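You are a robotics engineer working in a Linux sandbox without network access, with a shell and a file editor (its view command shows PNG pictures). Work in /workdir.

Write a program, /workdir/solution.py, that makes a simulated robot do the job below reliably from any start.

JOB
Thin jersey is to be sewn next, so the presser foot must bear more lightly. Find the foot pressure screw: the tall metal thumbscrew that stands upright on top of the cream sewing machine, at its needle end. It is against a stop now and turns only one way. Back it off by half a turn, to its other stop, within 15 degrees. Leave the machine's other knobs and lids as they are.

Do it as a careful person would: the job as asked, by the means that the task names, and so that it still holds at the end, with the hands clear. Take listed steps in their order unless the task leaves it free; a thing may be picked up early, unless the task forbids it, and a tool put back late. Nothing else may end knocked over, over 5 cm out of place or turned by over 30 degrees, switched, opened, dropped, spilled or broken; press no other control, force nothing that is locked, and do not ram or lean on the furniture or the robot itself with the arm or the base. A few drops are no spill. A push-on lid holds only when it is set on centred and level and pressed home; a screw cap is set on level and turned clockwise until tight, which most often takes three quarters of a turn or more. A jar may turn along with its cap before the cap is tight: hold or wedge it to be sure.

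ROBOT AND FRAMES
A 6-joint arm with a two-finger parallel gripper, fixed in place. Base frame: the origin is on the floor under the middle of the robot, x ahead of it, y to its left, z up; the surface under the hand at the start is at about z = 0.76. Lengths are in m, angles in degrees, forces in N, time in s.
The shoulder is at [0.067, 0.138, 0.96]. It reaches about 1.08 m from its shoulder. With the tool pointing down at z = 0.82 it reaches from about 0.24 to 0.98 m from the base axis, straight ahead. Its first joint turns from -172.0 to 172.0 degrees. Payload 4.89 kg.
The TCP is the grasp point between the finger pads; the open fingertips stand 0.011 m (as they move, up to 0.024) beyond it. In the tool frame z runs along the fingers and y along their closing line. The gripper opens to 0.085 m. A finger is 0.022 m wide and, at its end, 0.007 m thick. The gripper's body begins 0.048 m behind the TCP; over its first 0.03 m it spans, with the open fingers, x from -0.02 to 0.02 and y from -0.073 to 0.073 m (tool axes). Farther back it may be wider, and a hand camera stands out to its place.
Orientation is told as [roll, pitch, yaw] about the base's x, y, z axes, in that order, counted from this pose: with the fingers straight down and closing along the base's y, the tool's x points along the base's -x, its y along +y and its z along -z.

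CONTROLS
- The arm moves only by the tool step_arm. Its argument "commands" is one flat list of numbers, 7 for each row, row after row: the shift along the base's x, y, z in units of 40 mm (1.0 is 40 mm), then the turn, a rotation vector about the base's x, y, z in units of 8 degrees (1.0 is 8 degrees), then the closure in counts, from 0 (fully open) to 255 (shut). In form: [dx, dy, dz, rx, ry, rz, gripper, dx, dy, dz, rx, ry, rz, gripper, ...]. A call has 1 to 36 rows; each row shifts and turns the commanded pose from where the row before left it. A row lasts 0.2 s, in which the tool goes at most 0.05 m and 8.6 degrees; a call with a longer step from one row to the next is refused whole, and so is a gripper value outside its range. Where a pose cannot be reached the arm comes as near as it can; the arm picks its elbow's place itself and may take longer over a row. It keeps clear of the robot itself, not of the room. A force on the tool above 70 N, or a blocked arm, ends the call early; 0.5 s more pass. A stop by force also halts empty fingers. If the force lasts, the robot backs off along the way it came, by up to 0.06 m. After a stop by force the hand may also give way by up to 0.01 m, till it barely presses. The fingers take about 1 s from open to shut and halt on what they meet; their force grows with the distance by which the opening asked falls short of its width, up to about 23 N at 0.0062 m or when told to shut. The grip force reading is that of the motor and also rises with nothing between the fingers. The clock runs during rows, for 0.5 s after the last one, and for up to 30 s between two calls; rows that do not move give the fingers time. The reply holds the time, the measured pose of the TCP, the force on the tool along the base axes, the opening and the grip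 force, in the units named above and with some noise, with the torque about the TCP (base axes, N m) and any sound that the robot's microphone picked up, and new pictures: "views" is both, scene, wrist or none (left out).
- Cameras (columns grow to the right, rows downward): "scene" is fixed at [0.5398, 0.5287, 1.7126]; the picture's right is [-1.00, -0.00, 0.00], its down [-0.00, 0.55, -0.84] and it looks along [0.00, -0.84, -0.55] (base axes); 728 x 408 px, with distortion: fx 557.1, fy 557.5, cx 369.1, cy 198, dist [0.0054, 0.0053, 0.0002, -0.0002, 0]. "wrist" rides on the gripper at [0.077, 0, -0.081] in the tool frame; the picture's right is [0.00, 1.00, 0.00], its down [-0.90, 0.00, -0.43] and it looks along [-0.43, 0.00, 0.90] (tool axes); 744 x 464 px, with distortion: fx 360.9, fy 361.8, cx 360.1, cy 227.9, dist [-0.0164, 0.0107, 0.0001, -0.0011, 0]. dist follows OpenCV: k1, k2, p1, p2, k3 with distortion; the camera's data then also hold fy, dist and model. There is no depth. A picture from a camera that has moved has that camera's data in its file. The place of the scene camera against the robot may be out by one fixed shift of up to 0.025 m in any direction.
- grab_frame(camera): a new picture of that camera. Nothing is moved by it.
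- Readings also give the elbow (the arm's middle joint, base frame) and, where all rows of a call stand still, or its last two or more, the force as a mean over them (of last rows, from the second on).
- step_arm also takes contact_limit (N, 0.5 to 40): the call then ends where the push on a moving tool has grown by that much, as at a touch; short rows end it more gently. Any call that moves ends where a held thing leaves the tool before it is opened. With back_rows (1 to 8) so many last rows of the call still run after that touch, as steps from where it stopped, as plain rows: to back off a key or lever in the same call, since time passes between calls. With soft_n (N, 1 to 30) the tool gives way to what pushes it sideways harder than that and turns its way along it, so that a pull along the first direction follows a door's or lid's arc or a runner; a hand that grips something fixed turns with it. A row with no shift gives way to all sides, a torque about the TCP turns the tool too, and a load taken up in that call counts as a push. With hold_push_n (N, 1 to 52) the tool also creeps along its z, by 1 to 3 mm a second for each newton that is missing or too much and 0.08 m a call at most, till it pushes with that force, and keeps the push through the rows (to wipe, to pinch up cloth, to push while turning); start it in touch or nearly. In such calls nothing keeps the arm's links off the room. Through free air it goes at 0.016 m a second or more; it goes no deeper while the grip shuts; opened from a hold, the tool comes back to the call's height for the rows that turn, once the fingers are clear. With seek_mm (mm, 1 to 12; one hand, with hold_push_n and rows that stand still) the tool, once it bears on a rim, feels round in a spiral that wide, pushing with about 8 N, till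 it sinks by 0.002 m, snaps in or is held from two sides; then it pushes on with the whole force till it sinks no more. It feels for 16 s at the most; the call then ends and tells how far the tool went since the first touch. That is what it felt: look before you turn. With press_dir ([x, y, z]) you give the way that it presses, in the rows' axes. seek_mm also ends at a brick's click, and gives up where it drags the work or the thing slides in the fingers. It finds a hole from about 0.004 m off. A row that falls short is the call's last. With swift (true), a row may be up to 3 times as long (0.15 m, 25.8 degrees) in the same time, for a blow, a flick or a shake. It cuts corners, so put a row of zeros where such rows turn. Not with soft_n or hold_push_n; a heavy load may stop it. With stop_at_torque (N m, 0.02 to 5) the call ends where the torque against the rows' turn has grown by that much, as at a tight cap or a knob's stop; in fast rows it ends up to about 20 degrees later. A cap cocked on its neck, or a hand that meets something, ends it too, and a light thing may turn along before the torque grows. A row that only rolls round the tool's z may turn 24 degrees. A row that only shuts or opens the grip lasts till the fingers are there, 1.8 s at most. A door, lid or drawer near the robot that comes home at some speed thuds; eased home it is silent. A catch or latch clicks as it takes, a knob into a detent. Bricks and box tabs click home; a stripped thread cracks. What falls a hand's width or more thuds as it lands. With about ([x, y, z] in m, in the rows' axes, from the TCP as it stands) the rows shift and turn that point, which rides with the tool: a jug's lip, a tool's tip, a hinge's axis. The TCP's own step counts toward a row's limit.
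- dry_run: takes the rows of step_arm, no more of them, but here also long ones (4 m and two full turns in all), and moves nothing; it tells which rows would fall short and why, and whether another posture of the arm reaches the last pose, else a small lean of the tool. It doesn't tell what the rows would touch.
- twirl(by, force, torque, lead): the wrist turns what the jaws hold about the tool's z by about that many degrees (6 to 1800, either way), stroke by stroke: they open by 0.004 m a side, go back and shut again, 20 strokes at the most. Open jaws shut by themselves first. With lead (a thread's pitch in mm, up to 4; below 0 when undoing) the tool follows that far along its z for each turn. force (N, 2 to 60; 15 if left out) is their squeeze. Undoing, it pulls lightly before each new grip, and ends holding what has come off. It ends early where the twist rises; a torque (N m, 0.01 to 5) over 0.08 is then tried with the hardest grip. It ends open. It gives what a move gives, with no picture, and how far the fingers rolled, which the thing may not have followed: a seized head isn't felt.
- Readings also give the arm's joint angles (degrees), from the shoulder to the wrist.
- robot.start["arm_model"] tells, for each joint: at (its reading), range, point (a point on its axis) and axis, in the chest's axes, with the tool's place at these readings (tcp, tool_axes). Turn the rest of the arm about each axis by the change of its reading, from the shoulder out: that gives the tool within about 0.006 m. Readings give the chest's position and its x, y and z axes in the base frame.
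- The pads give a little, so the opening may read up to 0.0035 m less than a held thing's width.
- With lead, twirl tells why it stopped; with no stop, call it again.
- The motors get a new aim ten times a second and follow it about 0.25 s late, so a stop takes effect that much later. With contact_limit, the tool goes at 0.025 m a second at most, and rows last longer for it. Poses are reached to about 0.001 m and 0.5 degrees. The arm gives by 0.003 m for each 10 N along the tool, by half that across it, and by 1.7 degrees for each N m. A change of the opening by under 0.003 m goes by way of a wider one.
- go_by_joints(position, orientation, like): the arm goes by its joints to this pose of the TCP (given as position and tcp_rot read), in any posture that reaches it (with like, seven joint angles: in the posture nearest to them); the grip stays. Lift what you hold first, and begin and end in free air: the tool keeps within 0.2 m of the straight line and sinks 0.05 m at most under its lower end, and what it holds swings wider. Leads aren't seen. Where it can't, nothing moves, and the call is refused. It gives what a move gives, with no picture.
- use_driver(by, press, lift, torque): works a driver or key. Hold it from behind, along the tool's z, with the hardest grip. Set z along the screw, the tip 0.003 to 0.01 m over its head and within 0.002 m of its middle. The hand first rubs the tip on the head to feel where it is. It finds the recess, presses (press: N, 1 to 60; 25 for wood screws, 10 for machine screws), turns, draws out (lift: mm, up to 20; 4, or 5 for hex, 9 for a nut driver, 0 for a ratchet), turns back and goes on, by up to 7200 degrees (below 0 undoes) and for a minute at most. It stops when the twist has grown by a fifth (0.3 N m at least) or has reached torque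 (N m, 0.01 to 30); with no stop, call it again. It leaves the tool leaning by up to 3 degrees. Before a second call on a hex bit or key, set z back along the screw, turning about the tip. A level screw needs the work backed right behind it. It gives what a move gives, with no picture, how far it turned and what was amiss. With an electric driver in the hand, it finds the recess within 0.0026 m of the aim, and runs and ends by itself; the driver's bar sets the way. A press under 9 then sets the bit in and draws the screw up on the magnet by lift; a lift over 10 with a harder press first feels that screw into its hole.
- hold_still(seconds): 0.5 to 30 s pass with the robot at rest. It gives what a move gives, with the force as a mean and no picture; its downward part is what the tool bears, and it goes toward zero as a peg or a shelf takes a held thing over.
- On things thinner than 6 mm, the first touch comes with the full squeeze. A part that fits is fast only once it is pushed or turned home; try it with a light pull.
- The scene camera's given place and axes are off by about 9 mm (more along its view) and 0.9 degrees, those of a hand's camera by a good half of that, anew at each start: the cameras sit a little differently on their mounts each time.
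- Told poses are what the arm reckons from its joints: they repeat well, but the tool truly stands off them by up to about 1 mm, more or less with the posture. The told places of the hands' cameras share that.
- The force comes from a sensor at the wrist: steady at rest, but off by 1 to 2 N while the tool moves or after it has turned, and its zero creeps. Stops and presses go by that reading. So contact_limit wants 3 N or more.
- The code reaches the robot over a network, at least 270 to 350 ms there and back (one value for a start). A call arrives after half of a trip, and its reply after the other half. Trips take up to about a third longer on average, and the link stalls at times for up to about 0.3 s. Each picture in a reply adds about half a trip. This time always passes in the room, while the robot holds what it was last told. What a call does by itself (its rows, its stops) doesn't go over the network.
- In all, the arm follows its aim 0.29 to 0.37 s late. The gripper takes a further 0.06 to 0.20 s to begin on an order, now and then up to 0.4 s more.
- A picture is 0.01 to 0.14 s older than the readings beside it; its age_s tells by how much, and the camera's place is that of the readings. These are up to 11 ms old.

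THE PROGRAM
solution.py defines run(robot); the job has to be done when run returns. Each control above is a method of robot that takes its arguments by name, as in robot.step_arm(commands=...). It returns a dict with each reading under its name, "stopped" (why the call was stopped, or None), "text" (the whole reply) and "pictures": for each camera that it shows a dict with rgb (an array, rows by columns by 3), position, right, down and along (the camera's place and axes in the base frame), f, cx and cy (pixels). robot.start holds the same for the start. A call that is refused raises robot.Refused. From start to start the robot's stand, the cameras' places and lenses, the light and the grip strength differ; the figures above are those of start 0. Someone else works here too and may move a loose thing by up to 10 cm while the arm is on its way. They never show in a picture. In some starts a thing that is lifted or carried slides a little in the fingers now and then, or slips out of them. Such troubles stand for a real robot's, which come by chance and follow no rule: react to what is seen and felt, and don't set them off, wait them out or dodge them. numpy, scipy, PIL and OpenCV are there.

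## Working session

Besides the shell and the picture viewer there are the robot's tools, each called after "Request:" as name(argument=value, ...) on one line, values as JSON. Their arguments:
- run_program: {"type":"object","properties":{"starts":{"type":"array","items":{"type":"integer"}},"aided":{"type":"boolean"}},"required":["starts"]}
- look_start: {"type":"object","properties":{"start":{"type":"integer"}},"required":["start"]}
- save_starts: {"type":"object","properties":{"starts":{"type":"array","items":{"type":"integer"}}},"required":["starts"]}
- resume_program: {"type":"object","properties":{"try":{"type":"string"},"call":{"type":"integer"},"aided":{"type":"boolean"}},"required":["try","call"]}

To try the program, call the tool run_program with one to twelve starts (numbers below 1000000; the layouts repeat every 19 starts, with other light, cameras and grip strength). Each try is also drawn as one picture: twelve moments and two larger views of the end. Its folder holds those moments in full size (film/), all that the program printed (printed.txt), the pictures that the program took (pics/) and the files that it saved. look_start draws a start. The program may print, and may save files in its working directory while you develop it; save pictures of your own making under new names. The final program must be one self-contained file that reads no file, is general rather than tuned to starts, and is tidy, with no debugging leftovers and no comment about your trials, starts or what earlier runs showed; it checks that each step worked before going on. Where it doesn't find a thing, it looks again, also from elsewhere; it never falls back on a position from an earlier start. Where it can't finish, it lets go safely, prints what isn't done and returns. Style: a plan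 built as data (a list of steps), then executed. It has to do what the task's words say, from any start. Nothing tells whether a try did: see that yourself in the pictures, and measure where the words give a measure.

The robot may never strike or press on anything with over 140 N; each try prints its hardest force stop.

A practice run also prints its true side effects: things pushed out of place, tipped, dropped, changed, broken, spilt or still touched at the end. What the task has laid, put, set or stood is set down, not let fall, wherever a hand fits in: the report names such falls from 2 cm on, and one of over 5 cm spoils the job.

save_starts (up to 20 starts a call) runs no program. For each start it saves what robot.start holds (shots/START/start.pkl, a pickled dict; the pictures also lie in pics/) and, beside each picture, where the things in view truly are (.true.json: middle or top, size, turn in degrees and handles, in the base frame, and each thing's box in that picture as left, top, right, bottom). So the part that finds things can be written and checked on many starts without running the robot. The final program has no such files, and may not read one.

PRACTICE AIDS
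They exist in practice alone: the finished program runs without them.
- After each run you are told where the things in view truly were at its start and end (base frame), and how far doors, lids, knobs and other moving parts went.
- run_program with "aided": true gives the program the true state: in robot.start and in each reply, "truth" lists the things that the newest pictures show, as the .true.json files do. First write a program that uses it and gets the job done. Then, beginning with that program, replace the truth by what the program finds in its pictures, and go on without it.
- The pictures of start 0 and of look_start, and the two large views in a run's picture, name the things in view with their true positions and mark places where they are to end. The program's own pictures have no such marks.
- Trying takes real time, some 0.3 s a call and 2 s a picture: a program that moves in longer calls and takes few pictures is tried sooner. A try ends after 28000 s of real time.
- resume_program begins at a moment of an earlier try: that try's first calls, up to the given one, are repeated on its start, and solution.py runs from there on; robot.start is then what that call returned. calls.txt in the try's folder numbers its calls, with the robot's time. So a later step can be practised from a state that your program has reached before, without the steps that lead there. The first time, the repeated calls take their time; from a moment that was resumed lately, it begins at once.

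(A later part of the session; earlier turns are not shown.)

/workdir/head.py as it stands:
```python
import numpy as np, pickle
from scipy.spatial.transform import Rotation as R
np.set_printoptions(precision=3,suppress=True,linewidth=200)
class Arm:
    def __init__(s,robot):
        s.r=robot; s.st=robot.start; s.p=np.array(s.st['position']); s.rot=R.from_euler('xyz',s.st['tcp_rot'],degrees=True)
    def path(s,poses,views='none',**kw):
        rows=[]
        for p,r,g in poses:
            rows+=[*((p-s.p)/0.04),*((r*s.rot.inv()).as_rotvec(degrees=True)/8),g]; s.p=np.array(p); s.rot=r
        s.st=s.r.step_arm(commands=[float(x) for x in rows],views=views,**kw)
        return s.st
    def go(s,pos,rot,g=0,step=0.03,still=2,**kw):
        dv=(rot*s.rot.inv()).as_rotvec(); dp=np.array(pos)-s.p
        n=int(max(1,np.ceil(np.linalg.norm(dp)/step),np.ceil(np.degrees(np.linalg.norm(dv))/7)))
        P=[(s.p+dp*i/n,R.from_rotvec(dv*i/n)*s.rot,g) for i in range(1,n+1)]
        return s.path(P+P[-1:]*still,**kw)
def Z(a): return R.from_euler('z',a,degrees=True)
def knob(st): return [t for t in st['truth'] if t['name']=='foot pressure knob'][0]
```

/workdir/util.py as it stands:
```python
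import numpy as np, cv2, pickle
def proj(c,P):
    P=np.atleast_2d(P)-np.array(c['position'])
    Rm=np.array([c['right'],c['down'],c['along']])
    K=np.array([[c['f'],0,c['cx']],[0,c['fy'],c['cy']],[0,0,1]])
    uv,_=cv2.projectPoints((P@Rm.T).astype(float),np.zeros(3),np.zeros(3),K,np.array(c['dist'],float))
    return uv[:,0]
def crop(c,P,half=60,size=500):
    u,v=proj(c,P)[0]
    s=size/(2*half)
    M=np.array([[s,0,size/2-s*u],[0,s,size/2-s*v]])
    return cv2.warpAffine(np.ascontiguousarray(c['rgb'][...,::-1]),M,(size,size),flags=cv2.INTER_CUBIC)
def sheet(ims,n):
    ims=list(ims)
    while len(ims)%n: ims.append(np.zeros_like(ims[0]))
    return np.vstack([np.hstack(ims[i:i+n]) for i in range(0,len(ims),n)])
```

```bash
cd /workdir; head -32 runs/006_start0/printed.txt; python -c "
from util import *
import glob,json
fs=sorted(glob.glob('runs/006_start0/pics/*wrist.png'))[1:]
print(fs)
ims=[cv2.imread(f) for f in fs]
cv2.imwrite('view/a.jpg',sheet([cv2.resize((255*(i[210:390,270:450]/255.)**0.7).astype(np.uint8),None,fx=2,fy=2,interpolation=cv2.INTER_CUBIC) for i in ims],5))
"
```

```text
hi [ 0.058 -0.028 -0.4  ] [-0.2, 0.0, 50.0] [ 0.12 -1.85  0.95] [0.24 0.1  0.02] tz 0.010 0.0131 0.0 now 0.0 
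above [-0.142 -0.228 -0.7  ] [-0.2, 0.0, 50.0] [ 0.67 -2.21  0.16] [0.28 0.1  0.03] tz 0.015 0.0131 0.0 now 0.0 
still [-0.042 -0.128 -0.6  ] [-0.2, 0.0, 50.0] [ 0.3  -1.9   0.39] [0.23 0.08 0.04] tz 0.029 0.0131 0.0 now 0.0 
still [-0.042 -0.128 -0.6  ] [-0.2, 0.0, 50.0] [ 0.38 -2.08  0.68] [0.27 0.07 0.03] tz 0.017 0.0131 0.0 now 0.0 
still [-0.042 -0.128 -0.6  ] [-0.2, 0.0, 50.0] [ 0.45 -2.    0.9 ] [0.27 0.11 0.04] tz 0.027 0.0131 0.1 now 0.0 
down [-0.042 -0.328 -0.8  ] [-0.2, 0.0, 50.0] [ 0.24 -0.31 -0.95] [0.04 0.01 0.  ] tz -0.003 0.0131 0.0 now 0.0 
shut [-0.142 -0.228 -0.8  ] [-0.1, 0.0, 50.0] [-0.61 -0.29 -0.58] [ 0.06 -0.05  0.  ] tz 0.002 0.0083 22.7 now 0.0 
turn [-0.228 -0.042 -0.6  ] [-0.2, 0.0, 40.1] [ 0.11 -1.17 -0.26] [-0.08  0.01  0.  ] tz -0.007 0.0083 22.5 now 9.9 
turn [-0.128 -0.1   -0.8  ] [-0.2, 0.0, 30.0] [ 0.14 -0.2   0.32] [-0.1  -0.12  0.  ] tz -0.002 0.0083 22.4 now 19.9 
turn [-0.218  0.064 -0.7  ] [-0.2, 0.0, 20.2] [ 0.01  1.19 -0.32] [-0.19 -0.12 -0.01] tz -0.001 0.0083 22.7 now 29.7 
open [-0.218  0.064 -0.7  ] [-0.2, 0.0, 20.2] [-0.74  1.05 -0.56] [-0.15 -0.15 -0.01] tz -0.000 0.0136 0.0 now 29.7 
back [ 0.258 -0.228 -0.9  ] [-0.2, 0.0, 49.9] [ 0.15 -0.08 -0.59] [-0.04  0.02  0.01] tz 0.009 0.0136 0.1 now 29.7 
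shut [ 0.058 -0.128 -0.9  ] [-0.2, 0.0, 49.9] [ 0.03 -0.28 -0.09] [0.18 0.06 0.  ] tz -0.002 0.0083 22.5 now 29.7 
turn [ 0.272 -0.042 -0.8  ] [-0.2, 0.0, 40.0] [ 1.25  0.21 -0.67] [-0.02 -0.01  0.  ] tz -0.005 0.0083 22.7 now 39.6 
turn [-0.028  0.1   -0.6  ] [-0.2, 0.0, 30.0] [ 1.19  1.21 -0.75] [-0.16  0.01 -0.02] tz -0.017 0.0083 23.0 now 49.6 
turn [ 0.182  0.064 -0.9  ] [-0.2, -0.1, 20.0] [ 1.31  1.77 -0.94] [-0.14 -0.05 -0.01] tz -0.000 0.0083 23.1 now 59.6 
open [ 0.182  0.064 -0.9  ] [-0.2, -0.1, 20.0] [ 0.22  1.66 -0.49] [-0.25  0.05 -0.02] tz -0.008 0.0131 0.0 now 59.6 
back [-0.142  0.272 -1.   ] [-0.1, -0.1, 50.1] [-0.33 -0.61 -0.65] [ 0.14 -0.06 -0.03] tz -0.031 0.0131 0.2 now 59.6 
shut [ 0.058  0.072 -0.9  ] [-0.2, -0.1, 50.1] [ 0.19 -1.42 -0.56] [ 0.23 -0.08  0.01] tz 0.001 0.0083 23.4 now 59.6 
turn [ 0.072 -0.042 -0.8  ] [-0.2, -0.1, 39.9] [ 1.42 -1.06 -0.33] [-0.03 -0.09  0.03] tz 0.016 0.0083 23.2 now 69.8 
turn [ 0.172  0.1   -0.7  ] [-0.2, -0.2, 30.1] [ 1.93  0.88 -0.29] [-0.08 -0.13  0.  ] tz -0.002 0.0083 23.3 now 79.6 
turn [ 0.082  0.064 -0.9  ] [-0.2, -0.2, 20.2] [ 0.92  1.57 -0.48] [ 0.03 -0.22  0.01] tz 0.019 0.0083 22.2 now 89.5 
open [-0.118 -0.336 -0.8  ] [-0.1, 0.1, 19.8] [-0.68  1.37 -0.52] [-0.17 -0.14 -0.01] tz 0.002 0.0131 0.1 now 89.6 
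back [ 0.258 -0.028 -1.   ] [0.0, 0.1, 49.9] [ 0.04 -0.26 -0.69] [ 0.02  0.02 -0.01] tz -0.012 0.0131 0.0 now 89.6 
shut [ 0.258 -0.028 -1.   ] [0.0, 0.1, 49.9] [ 0.27 -0.23 -0.13] [-0.02  0.04  0.  ] tz -0.003 0.0083 22.9 now 89.6 
turn [ 0.172 -0.042 -1.1  ] [0.0, 0.1, 39.9] [ 1.48 -0.73 -0.71] [ 0.02 -0.06 -0.01] tz -0.022 0.0083 22.9 now 99.6 
turn [ 0.072  0.1   -1.1  ] [0.0, 0.0, 29.8] [ 1.82  1.72 -0.1 ] [-0.06  0.   -0.03] tz -0.025 0.0083 22.9 now 109.6 
turn [ 0.082 -0.036 -1.1  ] [0.0, -0.1, 19.9] [ 1.49  2.46 -0.07] [-0.15 -0.15 -0.03] tz -0.015 0.0083 23.4 now 119.5 
open [-0.018 -0.036 -1.1  ] [0.0, -0.1, 19.9] [-0.41  1.35 -0.32] [-0.12 -0.13 -0.02] tz -0.009 0.0136 0.1 now 119.5 
back [-0.142 -0.028 -0.8  ] [0.0, -0.1, 50.0] [-0.05 -0.03 -0.47] [0.02 0.04 0.01] tz 0.010 0.0136 0.0 now 119.5 
shut [ 0.058 -0.228 -0.8  ] [0.0, -0.1, 50.0] [ 1.03 -0.67 -0.36] [-0.01  0.02  0.01] tz 0.000 0.0083 22.9 now 119.5 
turn [-0.128 -0.142 -1.   ] [0.0, -0.1, 39.9] [ 1.02 -0.9  -0.47] [-0.05  0.01  0.01] tz -0.001 0.0083 22.3 now 129.5 
['runs/006_start0/pics/002_wrist.png', 'runs/006_start0/pics/007_wrist.png', 'runs/006_start0/pics/013_wrist.png', 'runs/006_start0/pics/021_wrist.png', 'runs/006_start0/pics/029_wrist.png', 'runs/006_start0/pics/037_wrist.png', 'runs/006_start0/pics/045_wrist.png', 'runs/006_start0/pics/053_wrist.png', 'runs/006_start0/pics/061_wrist.png', 'runs/006_start0/pics/065_wrist.png']
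```

View /workdir/view/a.jpg

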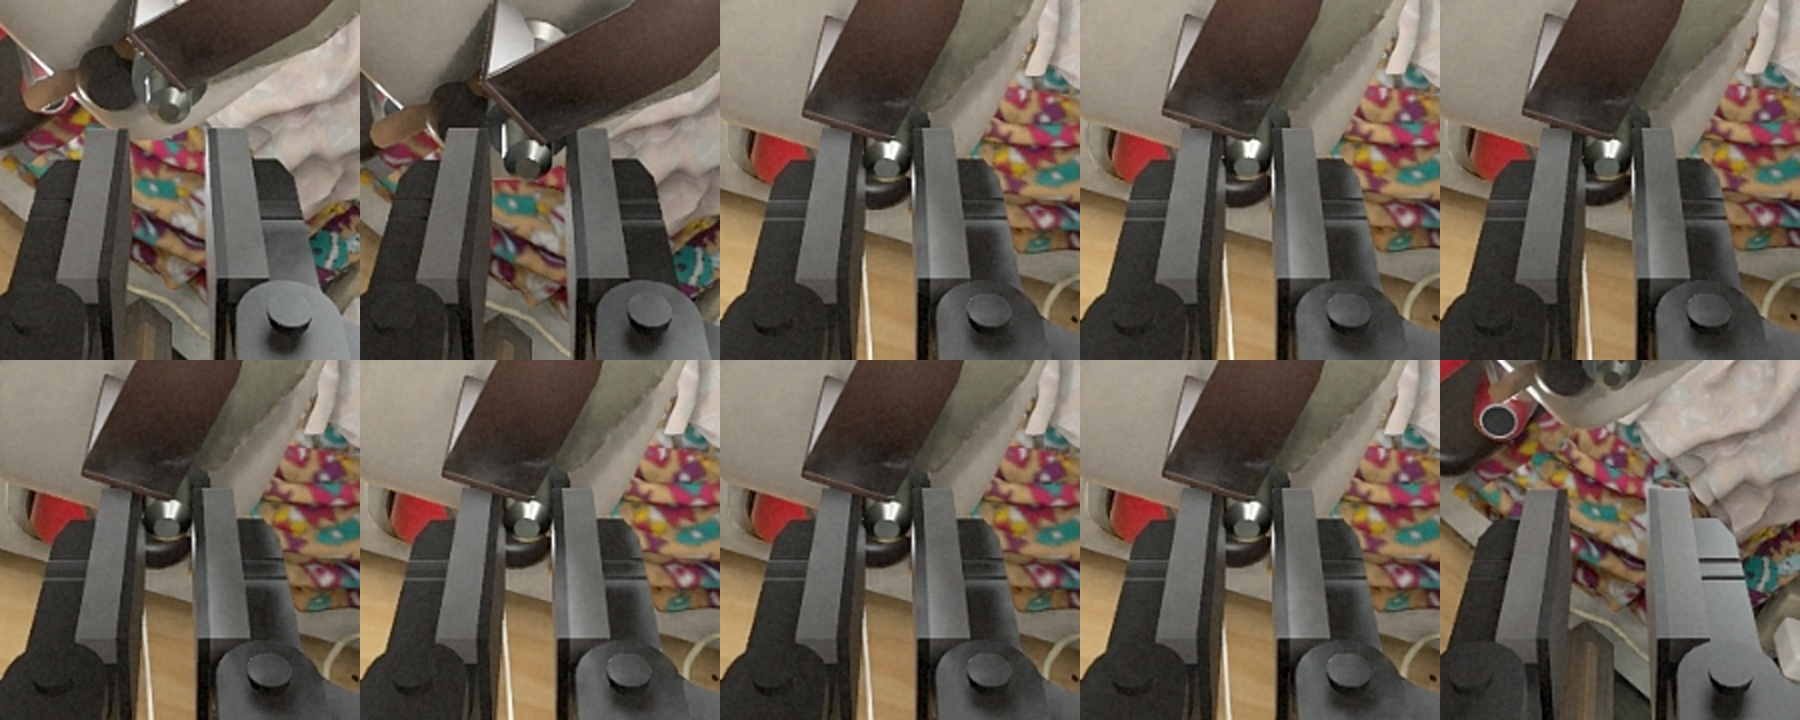

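```bash
cd /workdir; cat head.py > solution.py; cat >> solution.py <<'E'
def run(robot):
    a=Arm(robot); k=np.array(knob(a.st)['centre'])
    rng=np.random.default_rng(int(a.p[1]*1e4)%1000)
    def rot(yaw,tilt): return Z(yaw)*R.from_euler('y',-tilt,degrees=True)
    def view(t,yaw,tilt,dist):
        r=rot(yaw,tilt)
        return t-dist*r.apply([0.33,0,-0.944])-r.apply([-0.077,0,0.081]),r
    out={'k':k,'A':[],'B':[],'C':[]}
    def shot(key,p,r):
        st=a.go(p,r,0,views='wrist',still=1); c=st['pictures']['wrist']; c['tcp']=st['position']; c['rot']=st['tcp_rot']; out[key].append(c)
        if np.linalg.norm(st['position']-a.p)>0.003: print('short',key,st['text'])
    for d in [(0,-0.04,0),(0,0.04,0),(0.02,0,0.03),(0,0,0)]:
        shot('A',np.array([0.42,0,1.35])+d,rot(0,35))
    p,r=view(k+(-0.015,-0.19,-0.03)+rng.normal(0,0.01,3),0,0,0.32)
    for d in [(0,-0.03,0),(-0.03,0,0),(0,0.03,0),(0,0,0)]:
        shot('B',p+d,r)
    t=k+(0,0,0.01)+rng.normal(0,0.004,3)
    for yaw,tilt,dist in [(0,30,0.2),(0,5,0.18),(-30,15,0.18),(-60,25,0.18),(-90,30,0.18),(-90,10,0.17),(-60,0,0.17),(-25,0,0.17)]:
        shot('C',*view(t,yaw,tilt,dist))
    pickle.dump(out,open('data.pkl','wb'))
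E
```

```text
(no output)
```

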